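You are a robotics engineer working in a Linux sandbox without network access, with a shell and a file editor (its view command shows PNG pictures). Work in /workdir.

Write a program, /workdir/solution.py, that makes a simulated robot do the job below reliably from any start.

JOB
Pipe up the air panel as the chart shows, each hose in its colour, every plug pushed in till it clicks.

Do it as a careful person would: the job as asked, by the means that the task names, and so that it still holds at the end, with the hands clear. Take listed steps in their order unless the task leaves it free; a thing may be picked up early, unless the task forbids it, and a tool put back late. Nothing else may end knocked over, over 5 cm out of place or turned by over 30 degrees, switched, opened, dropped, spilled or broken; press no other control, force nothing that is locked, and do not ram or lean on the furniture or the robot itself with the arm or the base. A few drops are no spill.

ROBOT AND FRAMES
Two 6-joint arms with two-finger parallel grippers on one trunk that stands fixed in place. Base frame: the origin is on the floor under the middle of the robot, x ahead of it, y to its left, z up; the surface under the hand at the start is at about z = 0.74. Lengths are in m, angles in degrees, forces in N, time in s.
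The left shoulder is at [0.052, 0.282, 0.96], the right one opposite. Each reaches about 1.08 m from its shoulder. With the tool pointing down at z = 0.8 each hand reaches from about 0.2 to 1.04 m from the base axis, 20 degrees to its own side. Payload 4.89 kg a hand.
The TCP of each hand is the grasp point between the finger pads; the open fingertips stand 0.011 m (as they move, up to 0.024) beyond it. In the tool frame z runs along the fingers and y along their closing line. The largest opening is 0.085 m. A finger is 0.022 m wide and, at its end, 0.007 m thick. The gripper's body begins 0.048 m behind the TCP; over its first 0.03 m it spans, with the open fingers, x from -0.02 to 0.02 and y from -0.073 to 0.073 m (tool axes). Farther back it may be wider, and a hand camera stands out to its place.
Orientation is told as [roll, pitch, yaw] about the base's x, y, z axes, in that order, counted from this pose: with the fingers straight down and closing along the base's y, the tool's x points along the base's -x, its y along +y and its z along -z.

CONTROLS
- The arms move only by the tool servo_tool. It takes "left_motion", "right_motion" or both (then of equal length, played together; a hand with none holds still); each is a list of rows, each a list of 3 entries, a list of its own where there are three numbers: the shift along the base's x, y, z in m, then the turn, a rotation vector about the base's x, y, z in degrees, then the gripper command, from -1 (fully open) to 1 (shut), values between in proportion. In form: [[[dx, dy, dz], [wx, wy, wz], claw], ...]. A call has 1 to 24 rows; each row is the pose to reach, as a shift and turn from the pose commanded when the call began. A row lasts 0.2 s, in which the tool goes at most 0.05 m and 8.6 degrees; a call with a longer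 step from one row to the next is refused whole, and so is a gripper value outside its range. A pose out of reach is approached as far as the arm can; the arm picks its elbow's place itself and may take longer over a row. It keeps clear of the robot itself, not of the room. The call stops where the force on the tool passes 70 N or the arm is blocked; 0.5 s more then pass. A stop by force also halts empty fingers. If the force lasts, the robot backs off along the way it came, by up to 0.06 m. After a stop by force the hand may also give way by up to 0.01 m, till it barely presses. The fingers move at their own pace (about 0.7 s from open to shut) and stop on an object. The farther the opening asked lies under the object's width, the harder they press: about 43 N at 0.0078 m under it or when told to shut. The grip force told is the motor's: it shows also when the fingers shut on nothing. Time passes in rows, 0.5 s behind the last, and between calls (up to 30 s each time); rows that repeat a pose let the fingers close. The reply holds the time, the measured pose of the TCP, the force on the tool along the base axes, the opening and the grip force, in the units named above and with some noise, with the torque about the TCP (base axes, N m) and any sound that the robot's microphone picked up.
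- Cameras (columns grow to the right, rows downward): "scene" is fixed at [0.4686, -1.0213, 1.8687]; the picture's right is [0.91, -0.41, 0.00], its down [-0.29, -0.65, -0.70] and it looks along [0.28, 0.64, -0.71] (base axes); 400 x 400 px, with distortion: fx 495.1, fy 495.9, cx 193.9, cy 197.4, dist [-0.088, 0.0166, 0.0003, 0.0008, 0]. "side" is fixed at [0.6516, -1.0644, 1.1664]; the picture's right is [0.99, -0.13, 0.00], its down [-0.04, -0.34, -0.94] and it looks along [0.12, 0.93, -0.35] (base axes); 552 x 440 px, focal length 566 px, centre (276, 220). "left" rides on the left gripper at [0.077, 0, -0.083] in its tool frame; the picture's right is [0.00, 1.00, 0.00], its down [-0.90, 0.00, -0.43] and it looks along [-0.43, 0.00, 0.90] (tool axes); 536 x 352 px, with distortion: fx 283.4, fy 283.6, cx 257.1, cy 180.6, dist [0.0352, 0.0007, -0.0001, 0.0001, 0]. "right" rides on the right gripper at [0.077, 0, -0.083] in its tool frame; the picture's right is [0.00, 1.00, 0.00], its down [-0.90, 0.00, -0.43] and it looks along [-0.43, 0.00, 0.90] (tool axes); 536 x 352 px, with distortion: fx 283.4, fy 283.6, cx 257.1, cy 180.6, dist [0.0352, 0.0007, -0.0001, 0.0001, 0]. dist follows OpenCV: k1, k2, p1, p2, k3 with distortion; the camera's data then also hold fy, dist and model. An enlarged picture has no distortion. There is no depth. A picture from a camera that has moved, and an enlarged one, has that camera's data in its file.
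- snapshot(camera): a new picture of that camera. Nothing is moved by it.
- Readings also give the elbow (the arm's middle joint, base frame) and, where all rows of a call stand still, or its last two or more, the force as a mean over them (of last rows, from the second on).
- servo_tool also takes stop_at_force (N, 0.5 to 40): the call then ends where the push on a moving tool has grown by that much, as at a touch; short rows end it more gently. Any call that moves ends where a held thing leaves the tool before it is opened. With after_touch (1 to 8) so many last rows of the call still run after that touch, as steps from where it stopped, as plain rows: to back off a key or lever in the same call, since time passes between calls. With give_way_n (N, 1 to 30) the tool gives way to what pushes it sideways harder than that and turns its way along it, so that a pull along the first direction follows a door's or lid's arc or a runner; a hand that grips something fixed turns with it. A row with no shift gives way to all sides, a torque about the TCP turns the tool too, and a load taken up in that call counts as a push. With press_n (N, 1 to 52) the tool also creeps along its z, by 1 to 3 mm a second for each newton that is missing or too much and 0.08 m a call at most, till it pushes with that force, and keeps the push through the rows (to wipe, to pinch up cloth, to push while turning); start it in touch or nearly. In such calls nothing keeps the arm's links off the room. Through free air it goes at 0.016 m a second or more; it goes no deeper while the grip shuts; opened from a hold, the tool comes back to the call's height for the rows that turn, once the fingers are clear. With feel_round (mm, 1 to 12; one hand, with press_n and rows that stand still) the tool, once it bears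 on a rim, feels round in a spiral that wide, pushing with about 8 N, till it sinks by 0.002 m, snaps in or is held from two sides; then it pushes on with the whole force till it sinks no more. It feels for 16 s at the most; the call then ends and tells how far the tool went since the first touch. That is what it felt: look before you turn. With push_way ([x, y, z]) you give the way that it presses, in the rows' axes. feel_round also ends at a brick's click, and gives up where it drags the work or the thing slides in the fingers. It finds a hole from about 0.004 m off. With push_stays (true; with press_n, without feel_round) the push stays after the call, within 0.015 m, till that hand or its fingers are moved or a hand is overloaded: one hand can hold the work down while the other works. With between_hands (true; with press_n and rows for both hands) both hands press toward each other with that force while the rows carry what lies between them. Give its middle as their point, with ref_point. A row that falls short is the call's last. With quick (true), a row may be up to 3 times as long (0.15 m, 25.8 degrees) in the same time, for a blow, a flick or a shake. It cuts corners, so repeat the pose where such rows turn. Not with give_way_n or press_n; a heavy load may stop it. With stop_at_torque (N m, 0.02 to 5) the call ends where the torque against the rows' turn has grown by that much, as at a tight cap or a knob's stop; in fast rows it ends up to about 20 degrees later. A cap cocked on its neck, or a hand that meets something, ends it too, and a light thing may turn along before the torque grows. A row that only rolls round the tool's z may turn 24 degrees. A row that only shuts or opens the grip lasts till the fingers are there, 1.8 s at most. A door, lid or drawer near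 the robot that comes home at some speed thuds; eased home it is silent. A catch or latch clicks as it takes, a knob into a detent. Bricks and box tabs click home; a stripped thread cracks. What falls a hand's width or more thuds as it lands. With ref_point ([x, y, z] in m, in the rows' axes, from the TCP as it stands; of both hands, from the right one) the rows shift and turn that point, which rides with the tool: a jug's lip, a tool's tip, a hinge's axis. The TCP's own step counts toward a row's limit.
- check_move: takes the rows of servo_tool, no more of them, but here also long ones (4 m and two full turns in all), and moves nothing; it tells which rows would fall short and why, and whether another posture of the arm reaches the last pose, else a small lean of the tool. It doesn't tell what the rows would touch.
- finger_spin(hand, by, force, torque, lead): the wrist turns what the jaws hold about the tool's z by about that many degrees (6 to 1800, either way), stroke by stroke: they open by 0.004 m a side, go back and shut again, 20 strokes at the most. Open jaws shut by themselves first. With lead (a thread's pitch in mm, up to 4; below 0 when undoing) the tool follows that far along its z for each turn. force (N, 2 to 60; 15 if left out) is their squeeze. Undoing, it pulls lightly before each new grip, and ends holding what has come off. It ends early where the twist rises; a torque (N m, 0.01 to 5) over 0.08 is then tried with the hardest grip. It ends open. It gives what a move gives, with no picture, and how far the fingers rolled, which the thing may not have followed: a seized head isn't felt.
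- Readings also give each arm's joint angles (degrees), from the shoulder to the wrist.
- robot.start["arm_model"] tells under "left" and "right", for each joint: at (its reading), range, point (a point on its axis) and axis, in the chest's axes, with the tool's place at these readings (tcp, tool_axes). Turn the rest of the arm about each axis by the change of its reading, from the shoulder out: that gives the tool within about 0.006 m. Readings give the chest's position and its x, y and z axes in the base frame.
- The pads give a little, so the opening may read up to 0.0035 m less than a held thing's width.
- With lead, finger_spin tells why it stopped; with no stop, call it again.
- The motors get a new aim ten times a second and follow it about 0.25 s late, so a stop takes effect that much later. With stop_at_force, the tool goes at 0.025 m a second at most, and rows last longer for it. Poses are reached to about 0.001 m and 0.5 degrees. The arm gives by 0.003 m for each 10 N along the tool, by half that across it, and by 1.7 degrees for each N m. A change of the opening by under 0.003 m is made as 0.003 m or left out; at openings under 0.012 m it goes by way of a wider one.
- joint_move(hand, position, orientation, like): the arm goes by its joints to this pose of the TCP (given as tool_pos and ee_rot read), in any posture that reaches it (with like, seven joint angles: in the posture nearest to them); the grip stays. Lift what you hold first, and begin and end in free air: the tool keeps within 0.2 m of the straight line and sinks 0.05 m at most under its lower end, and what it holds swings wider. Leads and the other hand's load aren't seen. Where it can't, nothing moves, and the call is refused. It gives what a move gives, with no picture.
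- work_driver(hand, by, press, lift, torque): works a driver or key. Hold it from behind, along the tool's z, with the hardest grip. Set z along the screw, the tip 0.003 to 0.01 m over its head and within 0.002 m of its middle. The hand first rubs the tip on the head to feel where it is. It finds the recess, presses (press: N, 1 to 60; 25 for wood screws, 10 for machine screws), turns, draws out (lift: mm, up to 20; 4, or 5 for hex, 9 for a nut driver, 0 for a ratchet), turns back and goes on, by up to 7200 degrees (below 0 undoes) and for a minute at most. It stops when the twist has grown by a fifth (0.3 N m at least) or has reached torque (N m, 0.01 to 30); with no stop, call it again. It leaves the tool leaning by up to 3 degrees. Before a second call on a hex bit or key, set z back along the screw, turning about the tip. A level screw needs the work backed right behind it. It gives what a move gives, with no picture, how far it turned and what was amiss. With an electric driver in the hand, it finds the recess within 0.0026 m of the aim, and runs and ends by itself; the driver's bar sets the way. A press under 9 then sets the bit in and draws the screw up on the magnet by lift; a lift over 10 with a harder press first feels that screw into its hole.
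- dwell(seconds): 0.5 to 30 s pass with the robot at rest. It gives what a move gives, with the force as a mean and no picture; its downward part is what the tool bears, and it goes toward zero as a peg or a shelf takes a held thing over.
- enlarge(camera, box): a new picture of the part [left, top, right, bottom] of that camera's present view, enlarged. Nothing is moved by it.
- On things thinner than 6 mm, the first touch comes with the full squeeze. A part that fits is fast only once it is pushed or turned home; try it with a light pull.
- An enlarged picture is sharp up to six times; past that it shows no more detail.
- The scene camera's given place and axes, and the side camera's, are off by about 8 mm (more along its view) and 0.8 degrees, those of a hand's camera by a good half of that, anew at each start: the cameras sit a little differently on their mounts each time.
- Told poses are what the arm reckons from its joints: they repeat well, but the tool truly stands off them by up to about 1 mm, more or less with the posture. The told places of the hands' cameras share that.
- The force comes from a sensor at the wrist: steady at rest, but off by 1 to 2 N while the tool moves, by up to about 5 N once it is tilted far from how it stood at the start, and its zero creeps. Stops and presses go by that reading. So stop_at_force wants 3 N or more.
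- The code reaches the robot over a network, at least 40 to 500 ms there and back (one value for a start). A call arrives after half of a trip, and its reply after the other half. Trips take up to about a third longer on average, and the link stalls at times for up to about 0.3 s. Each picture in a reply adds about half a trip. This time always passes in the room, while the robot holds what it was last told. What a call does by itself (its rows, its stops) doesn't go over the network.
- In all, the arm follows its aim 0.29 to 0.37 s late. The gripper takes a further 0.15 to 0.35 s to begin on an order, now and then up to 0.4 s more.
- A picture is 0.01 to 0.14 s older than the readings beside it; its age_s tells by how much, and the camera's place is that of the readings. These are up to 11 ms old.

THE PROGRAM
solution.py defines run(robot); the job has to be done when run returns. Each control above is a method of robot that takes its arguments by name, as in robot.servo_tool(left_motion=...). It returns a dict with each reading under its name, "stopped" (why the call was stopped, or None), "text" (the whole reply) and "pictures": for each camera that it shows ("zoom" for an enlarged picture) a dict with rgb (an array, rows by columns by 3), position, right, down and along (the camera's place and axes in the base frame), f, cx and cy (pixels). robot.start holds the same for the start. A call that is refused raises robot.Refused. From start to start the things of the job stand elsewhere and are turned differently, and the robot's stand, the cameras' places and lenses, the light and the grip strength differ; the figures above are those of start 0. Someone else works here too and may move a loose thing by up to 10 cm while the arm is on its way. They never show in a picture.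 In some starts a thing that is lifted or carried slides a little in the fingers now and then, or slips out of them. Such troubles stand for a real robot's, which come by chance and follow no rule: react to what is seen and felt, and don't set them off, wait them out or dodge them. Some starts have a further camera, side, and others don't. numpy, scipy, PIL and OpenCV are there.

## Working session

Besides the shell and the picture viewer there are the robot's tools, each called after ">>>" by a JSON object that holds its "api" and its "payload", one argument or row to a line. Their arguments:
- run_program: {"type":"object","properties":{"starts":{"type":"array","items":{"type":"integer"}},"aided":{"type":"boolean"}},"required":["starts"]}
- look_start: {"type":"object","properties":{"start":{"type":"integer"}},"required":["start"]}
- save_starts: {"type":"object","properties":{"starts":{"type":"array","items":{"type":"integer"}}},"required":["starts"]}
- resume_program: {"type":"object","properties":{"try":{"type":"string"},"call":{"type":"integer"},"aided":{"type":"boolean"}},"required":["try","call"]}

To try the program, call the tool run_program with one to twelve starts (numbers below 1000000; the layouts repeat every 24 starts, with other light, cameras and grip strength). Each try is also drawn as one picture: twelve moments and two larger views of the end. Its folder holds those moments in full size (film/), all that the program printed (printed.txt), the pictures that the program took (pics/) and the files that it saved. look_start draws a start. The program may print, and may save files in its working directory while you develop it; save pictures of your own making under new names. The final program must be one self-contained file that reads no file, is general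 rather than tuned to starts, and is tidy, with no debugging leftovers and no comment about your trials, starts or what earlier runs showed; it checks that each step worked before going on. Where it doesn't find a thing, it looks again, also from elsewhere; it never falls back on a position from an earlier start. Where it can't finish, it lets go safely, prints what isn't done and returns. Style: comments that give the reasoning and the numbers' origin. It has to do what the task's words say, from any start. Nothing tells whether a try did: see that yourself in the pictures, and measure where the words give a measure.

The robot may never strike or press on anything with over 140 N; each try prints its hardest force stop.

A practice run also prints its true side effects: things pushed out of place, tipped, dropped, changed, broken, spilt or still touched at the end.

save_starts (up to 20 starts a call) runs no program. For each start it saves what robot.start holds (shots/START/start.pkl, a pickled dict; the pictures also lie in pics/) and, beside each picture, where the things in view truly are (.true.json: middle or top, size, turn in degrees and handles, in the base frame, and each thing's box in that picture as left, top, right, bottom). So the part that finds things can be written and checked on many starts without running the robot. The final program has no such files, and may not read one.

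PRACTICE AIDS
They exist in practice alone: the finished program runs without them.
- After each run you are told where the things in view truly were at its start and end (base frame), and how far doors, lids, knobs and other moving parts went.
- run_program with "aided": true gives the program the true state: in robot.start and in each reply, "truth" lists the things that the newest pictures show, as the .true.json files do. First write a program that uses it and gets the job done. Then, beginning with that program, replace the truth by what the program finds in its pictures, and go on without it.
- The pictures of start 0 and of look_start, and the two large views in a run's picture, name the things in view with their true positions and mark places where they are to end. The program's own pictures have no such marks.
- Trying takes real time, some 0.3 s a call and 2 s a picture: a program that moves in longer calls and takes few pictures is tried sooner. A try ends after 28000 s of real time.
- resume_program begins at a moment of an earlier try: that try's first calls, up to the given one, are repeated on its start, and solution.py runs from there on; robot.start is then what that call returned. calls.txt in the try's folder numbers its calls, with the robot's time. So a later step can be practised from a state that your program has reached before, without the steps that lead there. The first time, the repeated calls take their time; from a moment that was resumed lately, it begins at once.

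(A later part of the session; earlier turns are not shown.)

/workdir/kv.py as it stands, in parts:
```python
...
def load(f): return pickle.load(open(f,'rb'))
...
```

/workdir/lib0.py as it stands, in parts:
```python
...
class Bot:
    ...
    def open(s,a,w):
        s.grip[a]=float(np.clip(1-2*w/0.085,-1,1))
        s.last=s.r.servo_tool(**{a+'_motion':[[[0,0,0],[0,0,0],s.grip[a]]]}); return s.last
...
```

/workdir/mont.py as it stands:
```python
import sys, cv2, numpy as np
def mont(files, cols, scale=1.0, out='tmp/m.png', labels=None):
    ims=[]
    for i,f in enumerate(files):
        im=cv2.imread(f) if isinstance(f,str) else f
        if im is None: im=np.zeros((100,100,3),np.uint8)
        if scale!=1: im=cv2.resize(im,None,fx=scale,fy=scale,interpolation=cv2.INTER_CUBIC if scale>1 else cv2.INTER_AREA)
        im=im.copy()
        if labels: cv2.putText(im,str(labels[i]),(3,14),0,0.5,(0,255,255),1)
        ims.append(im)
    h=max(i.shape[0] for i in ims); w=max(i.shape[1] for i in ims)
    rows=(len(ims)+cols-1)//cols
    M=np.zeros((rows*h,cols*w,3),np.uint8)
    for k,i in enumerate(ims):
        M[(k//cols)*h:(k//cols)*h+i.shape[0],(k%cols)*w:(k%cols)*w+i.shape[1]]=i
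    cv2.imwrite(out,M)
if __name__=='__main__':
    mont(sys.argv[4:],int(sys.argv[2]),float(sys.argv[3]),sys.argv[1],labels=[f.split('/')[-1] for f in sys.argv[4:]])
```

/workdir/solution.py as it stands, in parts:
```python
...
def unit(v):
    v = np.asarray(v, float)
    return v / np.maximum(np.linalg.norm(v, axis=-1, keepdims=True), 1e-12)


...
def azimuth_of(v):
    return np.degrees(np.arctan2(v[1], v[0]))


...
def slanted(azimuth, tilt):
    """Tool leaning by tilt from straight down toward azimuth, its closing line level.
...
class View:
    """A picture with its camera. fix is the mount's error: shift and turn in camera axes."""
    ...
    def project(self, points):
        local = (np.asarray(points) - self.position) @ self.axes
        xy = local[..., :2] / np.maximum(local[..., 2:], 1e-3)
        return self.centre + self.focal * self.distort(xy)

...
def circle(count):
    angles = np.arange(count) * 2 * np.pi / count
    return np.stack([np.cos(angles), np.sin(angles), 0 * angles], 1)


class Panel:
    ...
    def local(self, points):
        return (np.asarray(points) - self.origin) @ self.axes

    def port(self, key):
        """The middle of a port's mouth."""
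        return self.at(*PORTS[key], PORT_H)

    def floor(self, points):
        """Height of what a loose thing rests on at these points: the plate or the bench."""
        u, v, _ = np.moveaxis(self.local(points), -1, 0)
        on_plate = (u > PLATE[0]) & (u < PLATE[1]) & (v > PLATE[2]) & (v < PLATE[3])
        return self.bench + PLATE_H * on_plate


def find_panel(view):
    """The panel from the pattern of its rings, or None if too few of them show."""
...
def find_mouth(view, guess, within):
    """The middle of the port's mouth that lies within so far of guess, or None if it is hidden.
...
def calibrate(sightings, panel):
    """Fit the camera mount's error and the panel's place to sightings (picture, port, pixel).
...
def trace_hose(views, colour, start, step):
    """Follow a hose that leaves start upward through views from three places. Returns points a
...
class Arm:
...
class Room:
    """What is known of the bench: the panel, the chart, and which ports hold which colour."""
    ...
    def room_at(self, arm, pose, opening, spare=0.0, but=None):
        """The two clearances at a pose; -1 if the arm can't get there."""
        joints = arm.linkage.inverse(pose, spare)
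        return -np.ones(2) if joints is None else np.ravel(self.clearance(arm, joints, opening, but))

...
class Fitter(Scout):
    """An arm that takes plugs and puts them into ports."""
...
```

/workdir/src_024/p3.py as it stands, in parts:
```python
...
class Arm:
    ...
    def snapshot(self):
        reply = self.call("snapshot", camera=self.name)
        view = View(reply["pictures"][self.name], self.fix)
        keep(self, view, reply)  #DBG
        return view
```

View /workdir/tmp/m.png

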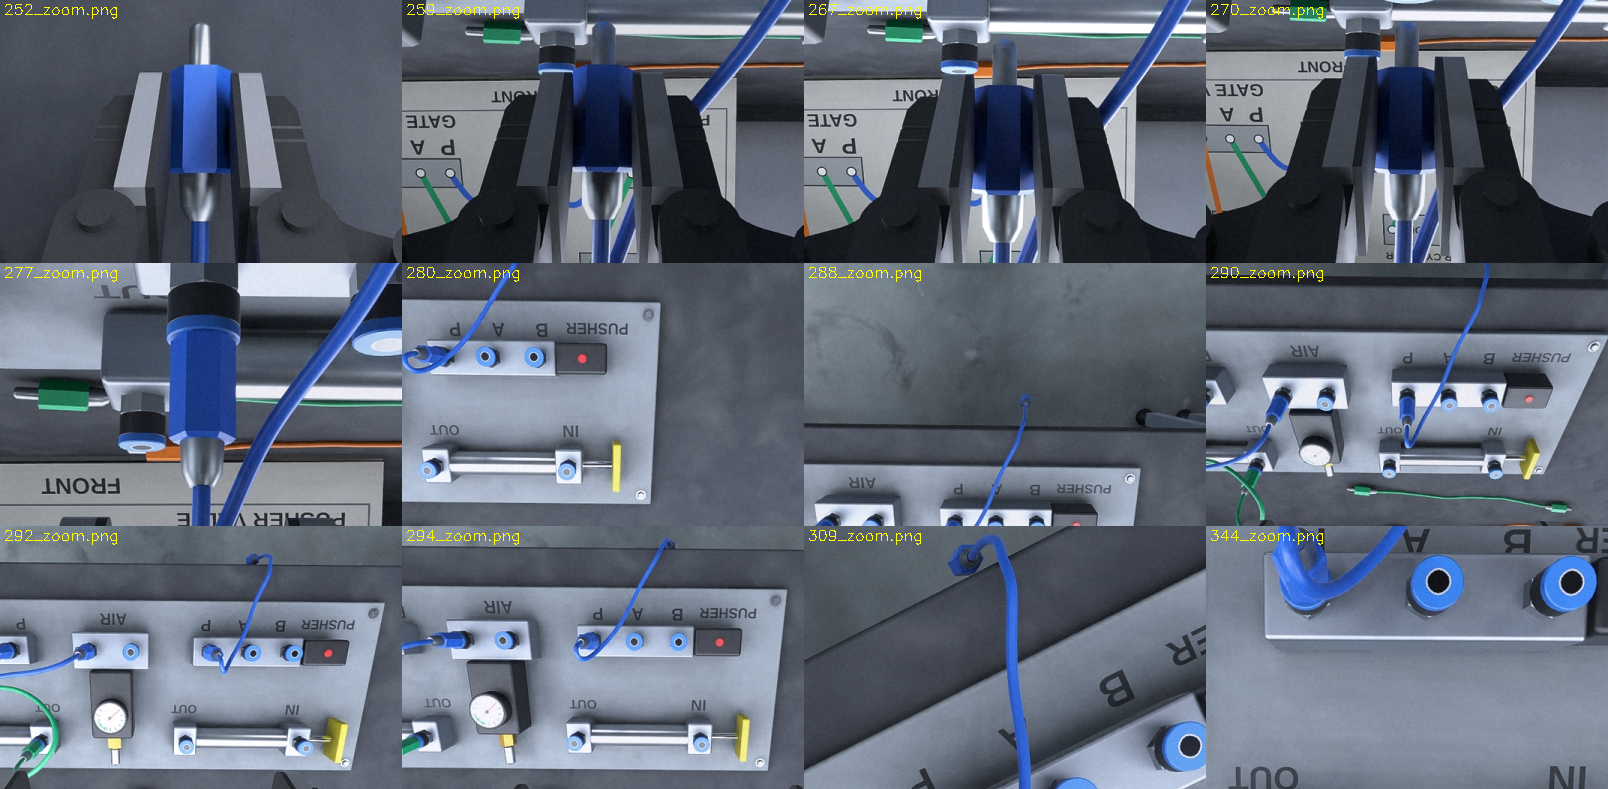

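```bash
cd /workdir; cat src/p3.py; grep -n "^def \|^class \|    def " src/p2.py; sed -n '/^def trace_hose/,/^def [a-z]/p' src/p2.py; sed -n '/^def joined/,/^def [a-z]/p' src/p2.py
```

```text
# ---------------------------------------------------------------------------------------------
# One arm: its moves, its fingers and its camera
# ---------------------------------------------------------------------------------------------

class Arm:
    ROW_SHIFT, ROW_TURN = 0.048, 8.2    # just under what one row may do
    FULL_OPENING = 0.085

    def __init__(self, robot, name):
        self.robot, self.name = robot, name
        self.side = 1 if name == "left" else -1
        self.linkage = Linkage(robot.start, name)
        self.reading = robot.start
        self.aim = self.pose()
        self.opening = self.FULL_OPENING
        self.fix = np.zeros(6)
        self.grips = 0      # how often the fingers were worked, that is, something was handled
        self.lens = robot.start["pictures"][name]
        told, (p, axes) = View(self.lens), self.pose()
        self.mount = axes.T @ (told.position - p), axes.T @ told.axes

    def pose(self):
        rolled = Rotation.from_euler("xyz", self.reading[self.name + "_ee_rot"], degrees=True)
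        return np.array(self.reading[self.name + "_tool_pos"]), rolled.as_matrix() @ slanted(0, 0)

    def joints(self):
        return np.delete(self.reading[self.name + "_joint angles"], 2)

    def width(self):
        return self.reading[self.name + "_width"]

    def force(self):
        return np.array(self.reading.get(self.name + "_mean force", self.reading[self.name + "_force"]))

    def heard(self):
        return str(self.reading.get("heard", ""))

    def call(self, control, **arguments):
        try:
            return getattr(self.robot, control)(**arguments)
        except self.robot.Refused as refusal:
            raise Setback(f"{control} was refused: {refusal}") from refusal

    def servo(self, poses, **options):
        """One call of servo_tool through these poses; tells why it stopped, or None."""
        claw = float(np.clip(1 - 2 * self.opening / self.FULL_OPENING, -1, 1))
        rows = [[(p - self.aim[0]).tolist(), turn_between(self.aim[1], axes).tolist(), claw]
                for p, axes in poses]
        self.reading = self.call("servo_tool", **{self.name + "_motion": rows}, **options)
        stopped = self.reading["stopped"]
        # Rows count from the pose last commanded, which a stop or a press sets to where the tool is.
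        self.aim = self.pose() if stopped or "press_n" in options else poses[-1]
        log(self, len(rows), options)  #DBG
        return stopped

    def follow(self, way, pace=1.0, **options):
        """Go through the poses of a way, cut into rows; tells why it stopped, or None."""
        def length(a, b):
            return max(dist(a[0], b[0]) / self.ROW_SHIFT,
                       np.linalg.norm(turn_between(a[1], b[1])) / self.ROW_TURN) / pace

        way = [self.aim] + list(way)
        marks = np.cumsum([0] + [length(a, b) + 1e-6 for a, b in zip(way, way[1:])])
        poses = []
        for at in np.linspace(0, marks[-1], int(marks[-1]) + 2)[1:]:
            k = min(np.searchsorted(marks, at), len(way) - 1)
            poses.append(blend(way[k - 1], way[k], (at - marks[k - 1]) / (marks[k] - marks[k - 1])))
        for part in np.array_split(np.arange(len(poses)), (len(poses) + 23) // 24):
            stopped = self.servo([poses[k] for k in part], **options)
            if stopped:
                return stopped
        return None

    def go(self, way, pace=1.0):
        """Like follow, for a way that should be free: any stop is a setback."""
        stopped = self.follow(way, pace)
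        if stopped:
            raise Setback(f"the {self.name} arm was stopped: {stopped}")
        if dist(self.pose()[0], self.aim[0]) > 0.0025:
            self.aim = self.pose()

    def grip(self, opening):
        self.opening = opening
        self.grips += 1
        self.servo([self.aim])

    def camera(self, pose=None):
        """A view without a new picture: where the camera is, or would be at this pose."""
        p, axes = pose or self.pose()
        right, down, along = (axes @ self.mount[1]).T
        told = dict(self.lens, position=p + axes @ self.mount[0], right=right, down=down, along=along)
        return View(told, self.fix)

    def facing(self, axes, target, distance):
        """The pose with these axes that has the target in the part of the picture that is free
        of fingers, 14 degrees above its middle."""
        sight = self.mount[1] @ [0, -np.sin(np.radians(14)), np.cos(np.radians(14))]
        return target - axes @ (self.mount[0] + sight * distance), axes

    def look(self, points, border=0.0):
        """An enlarged picture that holds these points with a border round them."""
        camera = self.camera()
        points = np.atleast_2d(points)
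        pixels, pad = camera.project(points), border * camera.scale(points)[:, None]
        low, high = (pixels - pad).min(0), (pixels + pad).max(0)
        low, high = np.clip(low, 0, camera.size), np.clip(high, 0, camera.size)
        # The box gets the picture's shape; past six times an enlargement shows no more.
        half = camera.size * np.clip(np.max((high - low) / camera.size), 1 / 6, 1) / 2
        middle = np.clip((low + high) / 2, half, camera.size - half)
        box = np.concatenate([middle - half, middle + half]).round().astype(int).tolist()
        reply = self.call("enlarge", camera=self.name, box=box)
        view = View(reply["pictures"]["zoom"], self.fix)
        keep(self, view, reply)  #DBG
        return view

    def snapshot(self):
        reply = self.call("snapshot", camera=self.name)
        view = View(reply["pictures"][self.name], self.fix)
        keep(self, view, reply)  #DBG
        return view
7:def sample(image, pixels):
15:def circle(count):
20:class Panel:
23:    def __init__(self, origin, yaw):
28:    def at(self, u, v, height=0.0):
31:    def local(self, points):
34:    def port(self, key):
38:    def floor(self, points):
45:def find_panel(view):
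74:def find_mouth(view, guess, within):
106:def calibrate(sightings, panel):
111:    def misses(x):
117:    def residuals(x):
130:class Chart:
139:    def __init__(self, origin, yaw):
143:    def at(self, points):
146:    def outline(self):
151:def coloured_lines(view):
166:def read_chart(view, bench):
182:    def misses(x):
187:    def residuals(x):
206:class Plug:
214:    def __init__(self, colour, centre, axes):
220:    def lying(cls, colour, centre, azimuth):
223:    def at(self, points):
226:    def tip(self):
229:    def nudged(self, change):
234:    def carried(self, start, end):
239:    def edges(self, eye, held):
267:    def pitch(self):
271:    def flipped(self):
275:def covered(view, points, border=0.0):
287:def silhouette(view, plug, within):
305:def fit_outline(views, plug, spread, within):
318:    def misses(x):
329:def hose_behind(view, plug):
332:    def shown(sign):
340:def pinpoint(views, guess, sight):
368:def match_edges(view, pieces, placed, mean, cover, spread):
385:    def strength(slopes, tries, aside=0.0):
402:def fit_edges(view, plug, prior, spread, held, slack=0.0005):
405:    def placed(points, tries):
417:def fit_held(view, prior):
440:def ring_edges(view, mouth):
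452:def fit_ring(view, guess):
464:def fit_seated(view, mouth, colour):
468:    def placed(points, tries):
492:def find_lying(view, panel):
536:def joined(view, colour, start, end):
546:def trace_hose(views, colour, start, step):
574:def hide_fixed(view, panel, chart, filled):
576:    def hide(colour, points):
def trace_hose(views, colour, start, step):
    """Follow a hose that leaves start upward through views from three places. Returns points a
    step apart, as far as it is plainly seen.

    Many guesses grow side by side, each bending no tighter than the hose can, and those that
    lie on its colour in all the views live on. So it is followed behind things and across itself.
    """
    images = [cv2.GaussianBlur(view.tint(colour), (0, 0), 0.0012 * view.scale(start)) for view in views]
    dice = np.random.default_rng(0)
    paths, ways, totals, shown = start[None, None], UP[None], np.zeros(1), np.ones((1, 1))
    for _ in range(int(HOSE_LEN / step)):
        parents = np.repeat(np.arange(len(paths)), 12000 // len(paths))
        bent = unit(ways[parents] + dice.normal(0, step / 0.03, (len(parents), 3)))
        points = paths[parents, -1] + step * bent
        tints = np.array([sample(image, view.project(points)) for image, view in zip(images, views)])
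        totals = totals[parents] + np.log(tints + 0.06).mean(0) - 0.8 * dist(bent, ways[parents]) ** 2
        order = np.argsort(-totals)
        # One guess to each 2 mm cell keeps them from all being the same.
        kept = order[np.sort(np.unique((points[order] / 0.002).round(), axis=0, return_index=True)[1])[:400]]
        paths = np.concatenate([paths[parents[kept]], points[kept, None]], 1)
        shown = np.column_stack([shown[parents[kept]], tints.min(0)[kept] > 0.2])
        ways, totals = bent[kept], totals[kept]
    # It counts as lost where four points running are not seen.
    lost = np.append(np.convolve(shown[0], np.ones(4), "valid") == 0, True).argmax()
    note('trace', ''.join('#' if s else '.' for s in shown[0]), lost)  #DBG
    return paths[0, :lost + 1]


def hide_fixed(view, panel, chart, filled):
def joined(view, colour, start, end):
    """Whether a hose runs from one point to the other. Gaps as long as a ferrule are bridged."""
    reach = int(0.007 * view.scale(start)) * 2 + 1
    strokes = cv2.dilate((view.tint(colour) > 0.28).astype(np.uint8),
                         cv2.getStructuringElement(cv2.MORPH_ELLIPSE, (reach, reach)))
    labels = cv2.connectedComponents(strokes)[1]
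    near = [set(labels[covered(view, point + 0.001 * circle(4), 0.006)]) - {0} for point in (start, end)]
    return bool(near[0] & near[1])


def trace_hose(views, colour, start, step):
```

>>> {"api": "save_starts", "payload": {
  "starts": [262]
}}

```text
shots/262: start.pkl, pics/000_scene.true.json, pics/000_right.true.json, pics/000_left.true.json, pics/000_side.true.json
```

```bash
cd /workdir; sed -n '1,45p;206,366p;492,535p;574,600p' src/p2.py; cat runs/026_start262/pics/290_zoom.json; python3 - <<'E'
import os
d='/workdir/runs/026_start262/'
C=[l.split() for l in open(d+'calls.txt')]
pc=[c for c in C if c[3] in('enlarge','snapshot')]
fs=sorted([f for f in os.listdir(d+'pics') if f.endswith('.png') and not f.startswith('000')],key=lambda f:int(f.split('_')[0]))
print(len(pc),len(fs),fs[-3:],pc[-3:])
for f,c in zip(fs,pc):
    if 225<int(f.split('_')[0])<300: print(f,c)
E
```

```text
# ---------------------------------------------------------------------------------------------
# Finding the panel, and calibrating a hand camera on it
# ---------------------------------------------------------------------------------------------

def sample(image, pixels):
    """An image's values at any array of pixel positions; 0 outside it."""
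    flat = np.clip(pixels, -9, 9999).reshape(-1, 2).astype(np.float32)
    block = np.resize(flat, (len(flat) // 256 + 1, 256, 2))     # remap wants a picture's shape
    values = cv2.remap(image, block, None, cv2.INTER_LINEAR).reshape(-1, *image.shape[2:])
    return values[:len(flat)].reshape(pixels.shape[:-1] + image.shape[2:])


def circle(count):
    angles = np.arange(count) * 2 * np.pi / count
    return np.stack([np.cos(angles), np.sin(angles), 0 * angles], 1)


class Panel:
    """Where the panel stands: its origin on the bench and its yaw."""

    def __init__(self, origin, yaw):
        self.origin, self.yaw = np.array(origin, float), yaw
        self.axes = turn(UP, yaw)
        self.bench = self.origin[2]

    def at(self, u, v, height=0.0):
        return self.origin + self.axes @ [u, v, height]

    def local(self, points):
        return (np.asarray(points) - self.origin) @ self.axes

    def port(self, key):
        """The middle of a port's mouth."""
        return self.at(*PORTS[key], PORT_H)

    def floor(self, points):
        """Height of what a loose thing rests on at these points: the plate or the bench."""
        u, v, _ = np.moveaxis(self.local(points), -1, 0)
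        on_plate = (u > PLATE[0]) & (u < PLATE[1]) & (v > PLATE[2]) & (v < PLATE[3])
        return self.bench + PLATE_H * on_plate


def find_panel(view):
class Plug:
    """A plug's pose. The columns of axes run to the stem's tip, to a corner and to a flat."""
    RIM = BODY_R * circle(6)[:, [2, 0, 1]]
    FRONT = RIM + [BODY_HALF, 0, 0]
    SHOULDER = RIM - [BODY_HALF - CHAMFER, 0, 0]
    BACK = RIM * (1 - CHAMFER / BODY_R) - [BODY_HALF, 0, 0]
    CORNERS = np.concatenate([FRONT, SHOULDER, BACK])

    def __init__(self, colour, centre, axes):
        self.colour, self.centre, self.axes = colour, np.array(centre, float), axes
        self.axis = axes[:, 0]
        self.doubt = 0      # of a sighting: 2 about the way it points, up to 9 that it is a plug

    @classmethod
    def lying(cls, colour, centre, azimuth):
        return cls(colour, centre, turn(UP, azimuth))

    def at(self, points):
        return self.centre + np.asarray(points) @ self.axes.T

    def tip(self):
        return self.centre + TIP * self.axis

    def nudged(self, change):
        """Shifted along and turned about its own axes by these six numbers."""
        spin = Rotation.from_rotvec(change[3:], degrees=True).as_matrix()
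        return Plug(self.colour, self.at(change[:3]), self.axes @ spin)

    def carried(self, start, end):
        """Where it gets to in a hand that goes from pose start to pose end."""
        spin = end[1] @ start[1].T
        return Plug(self.colour, end[0] + spin @ (self.centre - start[0]), spin @ self.axes)

    def edges(self, eye, held):
        """The edges that show from eye, in its own axes, as pieces of about 6 mm.

        The body's outline is left out for a held plug, since it sinks into the pads there.
        """
        eye = (eye - self.centre) @ self.axes
        facing = unit(self.RIM + np.roll(self.RIM, -1, 0)) @ eye > BODY_FLAT + 0.15 * np.linalg.norm(eye)
        pieces = []
        for k in range(6):
            if (facing[k] and facing[k - 1]) or ((facing[k] or facing[k - 1]) and not held):
                pieces += [self.RIM[k] + [[x, 0, 0], [x + 0.007, 0, 0]] for x in (-0.010, -0.003, 0.004)]
            if facing[k]:
                pieces += [np.array([[0.9, 0.1], [0.1, 0.9]]) @ ring[[k, (k + 1) % 6]]
                           for ring in (self.FRONT, self.SHOULDER, self.BACK)]
        toward = unit(eye * [0, 1, 1])
        aside = np.cross([1, 0, 0], toward)
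        for profile in (STEM, FERRULE):
            for sign in (1, -1):
                flank = [[x, 0, 0] + sign * r * aside for x, r in profile]
                pieces += list(zip(flank, flank[1:]))
            # The two ends lie on the axis, deeper than the body's faces, so they tell the pitch
            # best and count twice.
            x, r = profile[-1]
            nearer = 1 if x < 0 else np.sign(x - eye[0])
            pieces += [[x, 0, 0] + 0.9 * r * (nearer * toward + np.outer(span, aside))
                       for span in ((-0.6, 0), (0, 0.6))]
        return np.array(pieces)

    def pitch(self):
        """How far the stem points below level."""
        return np.degrees(np.arcsin(-self.axis[2]))

    def flipped(self):
        return self.nudged([0, 0, 0, 0, 0, 180])


def covered(view, points, border=0.0):
    """The part of the picture that the hull of these points covers, with a border in m."""
    canvas = np.zeros(view.rgb.shape[:2], np.uint8)
    pixels = np.clip(view.project(points), -3000, 3000)
    hull = cv2.convexHull(pixels.round().astype(np.int32))
    cv2.fillConvexPoly(canvas, hull, 1)
    if border:
        thickness = np.clip(2 * border * np.median(view.scale(points)), 1, 250)
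        cv2.polylines(canvas, [hull], True, 1, int(thickness))
    return canvas > 0


def silhouette(view, plug, within):
    """The corners of the patch of a plug's colour that lies within so far of where it is
    thought to be, or None if there is no such patch."""
    corners = plug.at(plug.CORNERS)
    patch = view.mask(plug.colour) * covered(view, corners, within)
    disc = cv2.getStructuringElement(cv2.MORPH_ELLIPSE, (int(0.0035 * view.scale(plug.centre)) * 2 + 1,) * 2)
    # Opening wipes out hoses; growing the rest back gives the body its corners again.
    core = cv2.morphologyEx(cv2.morphologyEx(patch, cv2.MORPH_CLOSE, np.ones((3, 3))), cv2.MORPH_OPEN, disc)
    count, labels = cv2.connectedComponents(core)
    if count < 2:
        return None
    inside = np.bincount(labels[covered(view, corners, 0.002)], minlength=count)[1:]
    # A hose that lies across the body cuts its patch in two.
    own = (inside == inside.max()) | (inside > 0.8 * np.bincount(labels.ravel())[1:])
    body = cv2.dilate(np.append(0, own).astype(np.uint8)[labels], disc[::2, ::2]) * patch
    return cv2.convexHull(cv2.findNonZero(body))[:, 0]


def fit_outline(views, plug, spread, within):
    """Fit a plug to its silhouettes in one or more views.

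    spread tells how far each of the six numbers of Plug.nudged may be off. Returns the plug and
    the typical miss in m, which is infinite if a view has no such patch.
    """
    hulls = [silhouette(view, plug, within) for view in views]
    if any(hull is None for hull in hulls):
        return plug, np.inf
    ways = circle(32)[:, :2].T
    extents = [(hull @ ways).max(0) for hull in hulls]
    scale = views[0].scale(plug.centre)

    def misses(x):
        # The seventh number is how far blur has swollen the patch.
        corners = plug.nudged(x[:6] * spread).at(plug.CORNERS)
        return np.ravel([(view.project(corners) @ ways).max(0) + x[6] - extent
                         for view, extent in zip(views, extents)]) / scale

    noise = 0.0003 + 0.5 / scale
    x = least_squares(lambda x: np.concatenate([np.arcsinh(misses(x) / noise), x]), np.zeros(7)).x
    return plug.nudged(x[:6] * spread), np.mean(np.abs(misses(x)))


def hose_behind(view, plug):
    """How much more hose shows behind the ferrule than beyond the stem: about 0.6 if the plug
    is the right way round. The hose leaves the ferrule straight and may bend away soon after."""
    def shown(sign):
        fans = [plug.at([[sign * d, k * (d - 0.016), 0] for k in np.linspace(-0.3, 0.3, 7)])
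                for d in (0.025, 0.027, 0.029, 0.032, 0.036, 0.040)]
        return sample(view.loose(plug.colour), view.project(fans)).max(1).mean()

    return shown(-1) - shown(1)


def pinpoint(views, guess, sight):
    """The whole pose of a loose plug from two close views, or None if it doesn't show.

    guess took it to lie flat on the bench, so it may be anywhere up the line of sight.
    """
    steps = np.arange(-0.024, 0.025, 0.002)
    aside = np.array([[x, y, 0] for x in steps for y in steps])
    rises = np.arange(-0.008, 0.08, 0.002)
    tries = guess.centre + aside[:, None] + np.outer(rises, sight / sight[2])
    # Under this blur a body's middle keeps 0.8 of its colour and a hose 0.3.
    fill = np.min([sample(cv2.GaussianBlur(view.mask(guess.colour).astype(np.float32), (0, 0),
                                           0.005 * view.scale(guess.centre)), view.project(tries))
                   for view in views], axis=0)
    best = (fill - 2 * np.linalg.norm(aside, axis=1)[:, None]).argmax()
    if fill.flat[best] < 0.5:
        return None
    flat = Plug.lying(guess.colour, tries.reshape(-1, 3)[best], azimuth_of(guess.axis))
    spread = np.array([0.01, 0.01, 0.01, 12, 25, 30])
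    fits = [fit_outline(views, flat.nudged([0, 0, 0, 0, pitch, 0]), spread, 0.006)
            for pitch in (0, 30, -30, 60, -60)]
    plug, miss = fit_outline(views, min(fits, key=lambda fit: fit[1])[0], spread, 0.003)
    behind = np.mean([hose_behind(view, plug) for view in views])
    note('pinpoint', plug.centre, round(azimuth_of(plug.axis)), round(plug.pitch(), 1), 'miss', round(miss * 1000, 2), 'behind', round(behind, 2), 'fill', round(fill.flat[best], 2))  #DBG
    if miss > 0.0011:
        return None
    return plug.flipped() if behind < -0.1 else plug

def find_lying(view, panel):
    """The plugs that lie in view, each with its doubt (0 to 9), and points of the loose hoses
    by colour."""
    rim = view.size * np.array([[a, b] for a in (0, 0.5, 1) for b in (0, 0.5, 1)])
    rim = view.at_height(rim, panel.bench)
    low, high = np.clip([rim.min(0), rim.max(0)], view.position - 0.45, view.position + 0.45)
    x, y = np.meshgrid(np.arange(low[0], high[0], 0.001), np.arange(low[1], high[1], 0.001), indexing="ij")
    grid = np.stack([x, y, x], -1)
    grid[..., 2] = panel.floor(grid) + BODY_FLAT
    pixels = view.project(grid)
    # On this millimetre plan a body fills 22 by 12 cells, and its colour ends short of 38 by 22.
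    cells = np.mgrid[-24:25, -24:25]
    templates = {}
    for azimuth in range(0, 180, 15):
        along, aside = (np.abs(np.tensordot(level(a)[:2], cells, 1)) for a in (azimuth, azimuth + 90))
        parts = [(along < 11) & (aside < 6), (along < 12) & (aside > 10.5) & (aside < 14),
                 (along > 17.5) & (along < 21) & (aside < 7)]
        templates[azimuth] = sum(w * part / part.sum() for w, part in zip((1, -0.6, -0.6), parts))
    plugs, hoses = [], {}
    for colour in HUES:
        plan = sample(view.mask(colour).astype(np.float32), pixels)
        hoses[colour] = grid[::2, ::2][plan[::2, ::2] > 0.5] - UP * (BODY_FLAT - HOSE_R)
        scores = np.array([cv2.filter2D(plan, -1, t, borderType=cv2.BORDER_CONSTANT)
                           for t in templates.values()])
        score = cv2.GaussianBlur(scores.max(0), (0, 0), 1.5)
        for i, j in np.argwhere((score > 0.5) & (score == cv2.dilate(score, np.ones((19, 19))))):
            # Mottled furniture of nearly this colour has patches of any shape, but no grey round them.
            ground = np.median(sample(view.tint(colour), view.project(grid[i, j] + 0.028 * circle(48))))
            if ground > 0.27 or abs(panel.local(grid[i, j])[1]) > BENCH_HALF:
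                continue
            plug = Plug.lying(colour, grid[i, j], list(templates)[scores[:, i, j].argmax()])
            plug, miss = fit_outline([view], plug, [0.004, 0.004, 0.001, 3, 2, 15], 0.004)
            if miss > 0.002 or not view.shows(plug.at(plug.CORNERS)).all():
                continue
            behind = hose_behind(view, plug)
            plug = plug.flipped() if behind < 0 else plug
            # A plug in plain view scores over 0.9, a bend of hose near the camera up to 0.7.
            plug.doubt = 20 * max(0.85 - score[i, j], 0) + 2 * (abs(behind) < 0.2 or miss > 0.0013)
            plug.score = score[i, j]  #DBG
            if all(dist(plug.centre, other.centre) > 0.008 for other in plugs):
                plugs.append(plug)
    return plugs, hoses


def hide_fixed(view, panel, chart, filled):
    """Mark where colour in the picture belongs to the chart, the panel or a seated plug."""
    def hide(colour, points):
        if view.shows(points, -30).any():
            view.hidden[colour] = view.hidden[colour] | covered(view, points, 0.002)

    if chart:
        view.hidden = dict.fromkeys(HUES, covered(view, chart.outline(), 0.003))
    for key in PORTS:
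        rim = panel.port(key) + RING_R * circle(8)
        hide("blue", np.concatenate([rim, rim - RING_H * UP]))
        if key in filled:
            hide(filled[key], np.concatenate([rim, rim + 2 * BODY_HALF * UP]))
    for box in BRIGHT_FIXTURES:
        corners = itertools.product(box[:2], box[2:4], (0.012, box[4]))
        hide("orange", np.array([panel.at(*corner) for corner in corners]))
    return view
{"position": [0.5163, 0.0553, 1.067], "right": [-0.0074, 1.0, 0.0001], "down": [0.7045, 0.0052, 0.7096], "along": [0.7096, 0.0053, -0.7046], "f": 419.4, "cx": 269.5, "cy": 263.2, "age_s": 0.053}600 600 ['1540_zoom.png', '1542_zoom.png', '1544_zoom.png'] [['1470', '2317.6', 's', 'enlarge'], ['1472', '2322.8', 's', 'enlarge'], ['1474', '2328.1', 's', 'enlarge']]
227_zoom.png ['190', '400.0', 's', 'enlarge']
230_left.png ['193', '412.4', 's', 'snapshot']
233_zoom.png ['195', '417.0', 's', 'enlarge']
235_zoom.png ['197', '422.6', 's', 'enlarge']
237_zoom.png ['199', '426.1', 's', 'enlarge']
239_zoom.png ['201', '427.9', 's', 'enlarge']
241_zoom.png ['203', '432.1', 's', 'enlarge']
243_zoom.png ['205', '436.6', 's', 'enlarge']
245_zoom.png ['207', '438.1', 's', 'enlarge']
252_zoom.png ['213', '446.0', 's', 'enlarge']
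259_zoom.png ['219', '465.1', 's', 'enlarge']
260_zoom.png ['220', '466.9', 's', 'enlarge']
267_zoom.png ['227', '475.7', 's', 'enlarge']
268_zoom.png ['228', '477.4', 's', 'enlarge']
270_zoom.png ['230', '479.0', 's', 'enlarge']
271_zoom.png ['231', '480.9', 's', 'enlarge']
277_zoom.png ['237', '488.6', 's', 'enlarge']
280_zoom.png ['239', '495.8', 's', 'enlarge']
282_zoom.png ['241', '498.0', 's', 'enlarge']
284_zoom.png ['243', '500.3', 's', 'enlarge']
286_zoom.png ['245', '502.4', 's', 'enlarge']
288_zoom.png ['247', '506.1', 's', 'enlarge']
290_zoom.png ['249', '508.3', 's', 'enlarge']
292_zoom.png ['251', '510.8', 's', 'enlarge']
294_zoom.png ['253', '512.5', 's', 'enlarge']
298_zoom.png ['257', '516.8', 's', 'enlarge']
```

```bash
cd /workdir; cat > t32.py <<'E'
import json,pickle,sys,numpy as np,cv2,importlib.util
sp=importlib.util.spec_from_file_location('S',sys.argv[1] if len(sys.argv)>1 else 'runs/026_start262/solution.py'); S=importlib.util.module_from_spec(sp); sp.loader.exec_module(S)
np.set_printoptions(precision=4,suppress=True,linewidth=200)
d='runs/026_start262/pics/'
def pic(n):
    j=json.load(open(d+n+'.json')); j['rgb']=cv2.imread(d+n+'.png')[...,::-1].copy(); return j
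class R: pass
r=R(); r.start=pickle.load(open('shots/262/start.pkl','rb'))
room=S.Room(); f=S.Fitter(S.Arm(r,'left'),room)
views=[S.View(pic(n)) for n in ('230_left','233_zoom','235_zoom','237_zoom','239_zoom')]
panel=S.find_panel(views[0])
for c,ks in (('blue',('P','AIR')),('green',('A','OUT')),('orange',('B','IN'))):
    for k in ks: room.filled[(-1,k)]=c
fix=np.zeros(6)
import itertools
for within in (0.012,0.003):
    s=[]
    for v,key in itertools.product([S.View(v.picture,fix) for v in views],S.PORTS):
        m=None if key in room.filled else S.find_mouth(v,panel.port(key),within)
        if m is not None: s.append((v.picture,key,v.project(m)))
    fix,panel,miss=S.calibrate(s,panel)
print(fix,panel.origin,panel.yaw,miss)
f.arm.fix=fix; f.panel=room.panel=panel; room.filled[(1,'P')]='blue'
if __name__=='__main__':
    V=[S.View(pic(n),fix) for n in ('290_zoom','292_zoom','294_zoom')]
    pts=S.trace_hose(V,'blue',panel.port((1,'P'))+S.UP*(S.BODY_HALF+S.TAIL),0.008)
    print(panel.local(pts))
    ims=[]
    for v in V:
        im=v.rgb[...,::-1].copy()
        for p in v.project(pts): cv2.circle(im,tuple(int(x) for x in p),2,(0,0,255),-1)
        ims.append(im)
    from mont import mont; mont(ims,3)
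    arm=f.arm
    for k in range(len(pts)-3,2,-1):
        onward=S.unit(pts[k+2]-pts[k-2])
        tips=max(pts[k,2]-0.010,panel.floor(pts[k])+0.0005)
        o=[]
        for flip in (0,180):
            pose=np.append(pts[k,:2],tips+S.PAD_END),S.slanted(S.azimuth_of(onward)+flip,0)
            o.append(room.room_at(arm,pose,0.024,2))
        print(k,panel.local(pts[k]),onward,o)
E
python3 t32.py
```

```text
[ 0.001   0.0008  0.0113 -0.0054  0.0013 -0.0061] [ 0.7144 -0.0502  0.7408] 0.1730958496375014 0.00013142355589126448
[[-0.      0.107   0.088 ]
 [ 0.0018  0.1068  0.0958]
 [ 0.0044  0.1064  0.1033]
 [ 0.0049  0.1072  0.1113]
 [ 0.0046  0.1095  0.1189]
 [ 0.0014  0.1141  0.1246]
 [-0.0019  0.1213  0.1257]
 [-0.0018  0.1288  0.1229]]
5 [0.0014 0.1141 0.1246] [-0.2669  0.849   0.4561] [array([0.0267, 0.0051]), array([0.0267, 0.0397])]
4 [0.0046 0.1095 0.1189] [-0.2309  0.5385  0.8104] [array([ 0.0211, -0.0007]), array([0.0211, 0.034 ])]
3 [0.0049 0.1072 0.1113] [-0.0151  0.2461  0.9691] [array([ 0.0136, -0.0107]), array([0.0136, 0.0253])]
```

View /workdir/tmp/m.png

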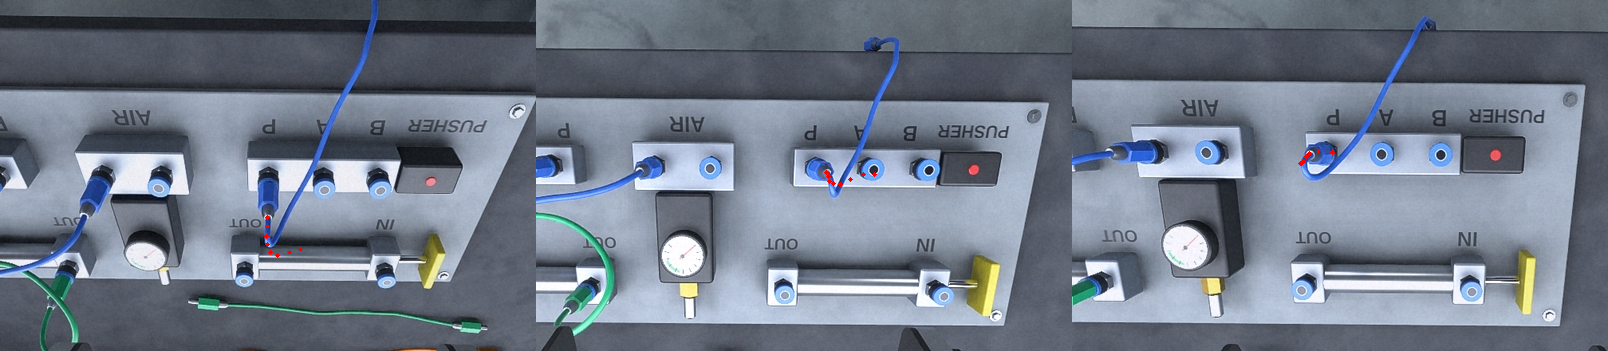

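```bash
cd /workdir; grep -l "pic k.* trace" runs/*/log.txt; grep -h "\] trace\|\] pinch" runs/*/log.txt | cut -c1-150; python3 - <<'E'
import os,json,numpy as np
for run in sorted(os.listdir('/workdir/runs')):
    if run[:3] not in('025','026'): continue
    d='/workdir/runs/'+run+'/'
    fs=sorted([f for f in os.listdir(d+'pics') if f.endswith('zoom.json')],key=lambda f:int(f.split('_')[0]))
    J=[json.load(open(d+'pics/'+f)) for f in fs]
    hits=[fs[i][:-10] for i in range(len(J)-2) if abs(J[i]['along'][0]-0.71)<0.03 and abs(J[i]['along'][2]+0.7)<0.03 and abs(J[i+1]['along'][0]-.27)<.03 and abs(J[i+2]['along'][0]-.27)<.03]
    print(run,hits)
E
```

```text
runs/017_start1/log.txt
runs/018_start8/log.txt
runs/019_start20/log.txt
[195.2] trace ####.#############################.. 33
[195.2] pinch [-0.0961 -0.2428  0.0245] -152 0 0.20800000000000002 sweep 57 73
[397.3] trace ##...##########################..... 31
[397.3] pinch [-0.0936 -0.2913  0.0245] -151 0 0.2 sweep 55 72
[293.7] trace ####..############################## 33
[293.7] pinch [-0.0928 -0.2687  0.0245] -141 0 0.232 sweep 49 62
025_start240 []
025_start242 ['299']
025_start243 []
025_start250 ['269']
025_start251 []
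025_start252 []
025_start253 []
025_start255 []
025_start256 ['271']
025_start257 ['322']
025_start259 []
025_start263 ['372']
026_start241 []
026_start244 []
026_start245 ['310']
026_start246 ['306']
026_start247 ['177']
026_start248 []
026_start249 []
026_start254 []
026_start258 []
026_start260 []
026_start261 []
026_start262 ['290', '326', '361', '396', '432', '467', '502', '584', '719', '753', '788', '822', '857', '892', '926', '961', '1004', '1039', '1073', '1108', '1142', '1177', '1211', '1246', '1289', '1323', '1358', '1392', '1426', '1461', '1495', '1530']
```

```bash
cd /workdir; python3 - <<'E'
import os,json,numpy as np
from mont import mont
L=[];lab=[]
for run,n in (('025_start242','299'),('025_start250','269'),('025_start256','271'),('025_start257','322'),('025_start263','372'),('026_start245','310'),('026_start246','306'),('026_start247','177')):
    d='runs/'+run+'/pics/'
    fs=sorted([f for f in os.listdir(d) if f.endswith('zoom.png')],key=lambda f:int(f.split('_')[0]))
    i=fs.index(n+'_zoom.png')
    L+=[d+fs[i],d+fs[i+2]]; lab+=[run[-3:]+' '+fs[i],fs[i+2]]
mont(L,4,0.72,labels=lab)
E
```

```text
(no output)
```

View /workdir/tmp/m.png

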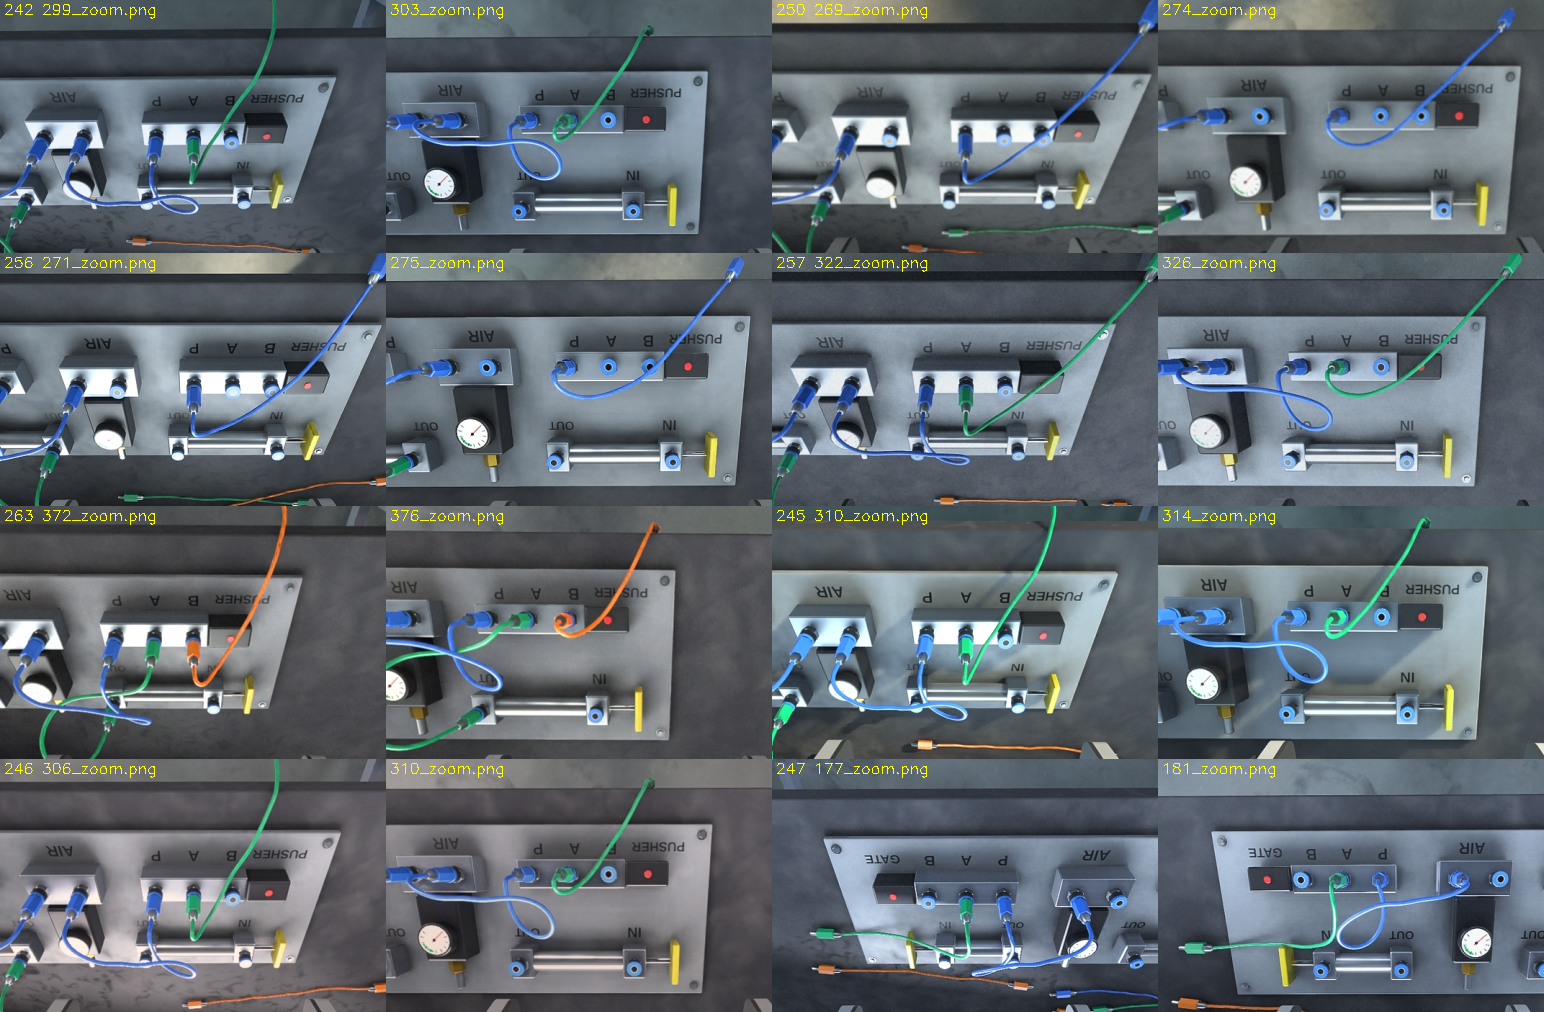

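```bash
cd /workdir; cp solution.py final_026.py; cp -r src src_026; sed -n 208,220p runs/026_start262/calls.txt; cat > solution.py <<'E'
import numpy as np
def run(robot):
    s=robot.start
    print(s['time'],s['left_tool_pos'],s['left_ee_rot'])
    robot.enlarge(camera='side',box=[150,0,400,200])
    robot.enlarge(camera='scene',box=[60,40,240,220])
    robot.snapshot(camera='left')
E
```

```text
208 440.8 s servo_tool
209 441.9 s servo_tool
210 443.4 s servo_tool
211 444.8 s servo_tool
212 445.9 s servo_tool
213 446.0 s enlarge
214 451.2 s servo_tool
215 454.9 s servo_tool
216 458.6 s servo_tool
217 463.8 s servo_tool
218 464.9 s servo_tool
219 465.1 s enlarge
220 466.9 s enlarge
```

>>> {"api": "resume_program", "payload": {
  "try": "026_start262",
  "call": 216
}}

```text
start 262: the program ran to its end; ended at 460 s after 3 calls; force stops 0; side effects: tube blue push b is still touched; picture: runs/028_start262/film.png
truly, at the start (base frame, m): blue air hose middle [0.905, 0.213, 0.743]; blue plug middle [0.911, 0.045, 0.746], turned -174.0 degrees; blue plug middle [0.899, 0.381, 0.746], turned -172.0 degrees; green air hose middle [0.932, 0.149, 0.743]; green plug middle [0.911, -0.018, 0.746], turned 175.0 degrees; green plug middle [0.954, 0.316, 0.746], turned 176.0 degrees; orange air hose middle [1.021, 0.195, 0.743]; orange plug middle [1.025, 0.027, 0.746], turned -169.0 degrees; orange plug middle [1.016, 0.363, 0.746], turned -169.0 degrees; blue air hose middle [0.894, -0.341, 0.743]; blue plug middle [0.926, -0.177, 0.746], turned 178.0 degrees; blue plug middle [0.862, -0.506, 0.746], turned 178.0 degrees; green air hose middle [1.0, -0.178, 0.743]; green plug middle [0.989, -0.01, 0.746], turned -162.0 degrees; green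 plug middle [1.011, -0.345, 0.746], turned -160.0 degrees; orange air hose middle [1.023, -0.25, 0.743]
truly, at the end (base frame, m): blue air hose middle [0.786, 0.466, 0.958]; blue plug middle [0.785, 0.446, 0.794], turned -10.0 degrees; blue plug middle [0.754, 0.481, 1.024], turned 1.0 degrees; green air hose middle [0.932, 0.149, 0.743]; green plug middle [0.911, -0.018, 0.746], turned 174.0 degrees; green plug middle [0.954, 0.316, 0.746], turned 176.0 degrees; orange air hose middle [1.021, 0.195, 0.743]; orange plug middle [1.025, 0.027, 0.746], turned -169.0 degrees; orange plug middle [1.016, 0.363, 0.746], turned -169.0 degrees; blue air hose middle [0.736, -0.148, 0.858]; blue plug middle [0.715, -0.073, 0.8], turned 9.0 degrees; blue plug middle [0.715, -0.157, 0.8], turned -180.0 degrees; green air hose middle [0.769, -0.13, 0.86]; green plug middle [0.82, -0.135, 0.8], turned 137.0 degrees; green plug middle [0.715, -0.2, 0.8], turned 170.0 degrees; orange air hose middle [0.785, -0.223, 0.885]
458.6 [0.7344, 0.481, 1.0446] [0.3, -44.9, 0.1]
```

```bash
cd /workdir; cat > solution.py <<'E'
import numpy as np
def run(robot):
    s=robot.start
    print(s['time'],s['left_tool_pos'],s['left_ee_rot'])
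    for i in range(22):
        r=robot.snapshot(camera='scene')
        t=r.get('truth')
        if i==0: print(list(r.keys()), t[0])
        print(r.get('time'),[np.round(x['middle'],3).tolist() for x in t if x['name']=='blue plug' and x['middle'][1]>0])
E
cat shots/262/pics/000_scene.true.json | head -c 700
```

```text
{"time_s": 0.0, "things": [{"name": "blue air hose", "centre": [0.905, 0.213, 0.743], "corners": [[0.9, 0.355, 0.746], [0.9, 0.355, 0.746], [0.91, 0.071, 0.746], [0.91, 0.071, 0.746]], "top_z": 0.746, "box": [145, 135, 179, 176]}, {"name": "blue plug", "centre": [0.911, 0.045, 0.746], "size": [0.013, 0.015, 0.036], "yaw": -174.0, "tilt": 90, "foot_top_z": [0.74, 0.753], "box": [178, 176, 187, 185]}, {"name": "blue plug", "centre": [0.899, 0.381, 0.746], "size": [0.013, 0.015, 0.036], "yaw": -172.0, "tilt": 90, "foot_top_z": [0.74, 0.753], "box": [140, 129, 146, 136]}, {"name": "green air hose", "centre": [0.932, 0.149, 0.743], "corners": [[0.95, 0.29, 0.746], [0.914, 0.008, 0.746], [0.914, 0
```

```bash
cd /workdir; cat > solution.py <<'E'
import numpy as np
def run(robot):
    s=robot.start
    print(s['time'],s['left_tool_pos'],s['left_ee_rot'])
    for i in range(20):
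        r=robot.snapshot(camera='side')
        t=r.get('truth')
        if isinstance(t,dict): t=t.get('things',t)
        print(r.get('time'),[x['centre'] for x in t if x['name']=='blue plug' and x['centre'][1]>0])
E
```

```text
(no output)
```

>>> {"api": "resume_program", "payload": {
  "try": "026_start262",
  "call": 216,
  "aided": true
}}

```text
start 262: the program ran to its end; ended at 465 s after 20 calls; force stops 0; side effects: tube blue push b is still touched; picture: runs/029_start262/film.png
truly, at the start (base frame, m): blue air hose middle [0.905, 0.213, 0.743]; blue plug middle [0.911, 0.045, 0.746], turned -174.0 degrees; blue plug middle [0.899, 0.381, 0.746], turned -172.0 degrees; green air hose middle [0.932, 0.149, 0.743]; green plug middle [0.911, -0.018, 0.746], turned 175.0 degrees; green plug middle [0.954, 0.316, 0.746], turned 176.0 degrees; orange air hose middle [1.021, 0.195, 0.743]; orange plug middle [1.025, 0.027, 0.746], turned -169.0 degrees; orange plug middle [1.016, 0.363, 0.746], turned -169.0 degrees; blue air hose middle [0.894, -0.341, 0.743]; blue plug middle [0.926, -0.177, 0.746], turned 178.0 degrees; blue plug middle [0.862, -0.506, 0.746], turned 178.0 degrees; green air hose middle [1.0, -0.178, 0.743]; green plug middle [0.989, -0.01, 0.746], turned -162.0 degrees; green plug middle [1.011, -0.345, 0.746], turned -160.0 degrees; orange air hose middle [1.023, -0.25, 0.743]
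truly, at the end (base frame, m): blue air hose middle [0.79, 0.473, 0.956]; blue plug middle [0.799, 0.463, 0.791], turned -6.0 degrees; blue plug middle [0.754, 0.481, 1.024], turned 1.0 degrees; green air hose middle [0.932, 0.149, 0.743]; green plug middle [0.911, -0.018, 0.746], turned 174.0 degrees; green plug middle [0.954, 0.316, 0.746], turned 176.0 degrees; orange air hose middle [1.021, 0.195, 0.743]; orange plug middle [1.025, 0.027, 0.746], turned -169.0 degrees; orange plug middle [1.016, 0.363, 0.746], turned -169.0 degrees; blue air hose middle [0.736, -0.148, 0.858]; blue plug middle [0.715, -0.073, 0.8], turned 9.0 degrees; blue plug middle [0.715, -0.157, 0.8], turned -180.0 degrees; green air hose middle [0.769, -0.13, 0.86]; green plug middle [0.82, -0.135, 0.8], turned 137.0 degrees; green plug middle [0.715, -0.2, 0.8], turned 170.0 degrees; orange air hose middle [0.785, -0.223, 0.885]
458.6 [0.7344, 0.481, 1.0446] [0.3, -44.9, 0.1]
None [[0.788, 0.473, 0.793], [0.754, 0.481, 1.024]]
None [[0.823, 0.518, 0.799], [0.754, 0.481, 1.024]]
None [[0.808, 0.471, 0.794], [0.754, 0.481, 1.024]]
None [[0.78, 0.445, 0.794], [0.754, 0.481, 1.024]]
None [[0.8, 0.485, 0.792], [0.754, 0.481, 1.024]]
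None [[0.824, 0.512, 0.798], [0.754, 0.481, 1.024]]
None [[0.802, 0.477, 0.792], [0.754, 0.481, 1.024]]
None [[0.78, 0.449, 0.793], [0.754, 0.481, 1.024]]
None [[0.802, 0.479, 0.792], [0.754, 0.481, 1.024]]
None [[0.82, 0.509, 0.796], [0.754, 0.481, 1.024]]
None [[0.799, 0.483, 0.791], [0.754, 0.481, 1.024]]
None [[0.781, 0.452, 0.792], [0.754, 0.481, 1.024]]
None [[0.802, 0.474, 0.791], [0.754, 0.481, 1.024]]
None [[0.817, 0.505, 0.795], [0.754, 0.481, 1.024]]
None [[0.796, 0.486, 0.791], [0.754, 0.481, 1.024]]
None [[0.783, 0.456, 0.791], [0.754, 0.481, 1.024]]
None [[0.805, 0.473, 0.791], [0.754, 0.481, 1.024]]
None [[0.813, 0.502, 0.794], [0.754, 0.481, 1.024]]
None [[0.792, 0.486, 0.79], [0.754, 0.481, 1.024]]
None [[0.786, 0.459, 0.791], [0.754, 0.481, 1.024]]
```

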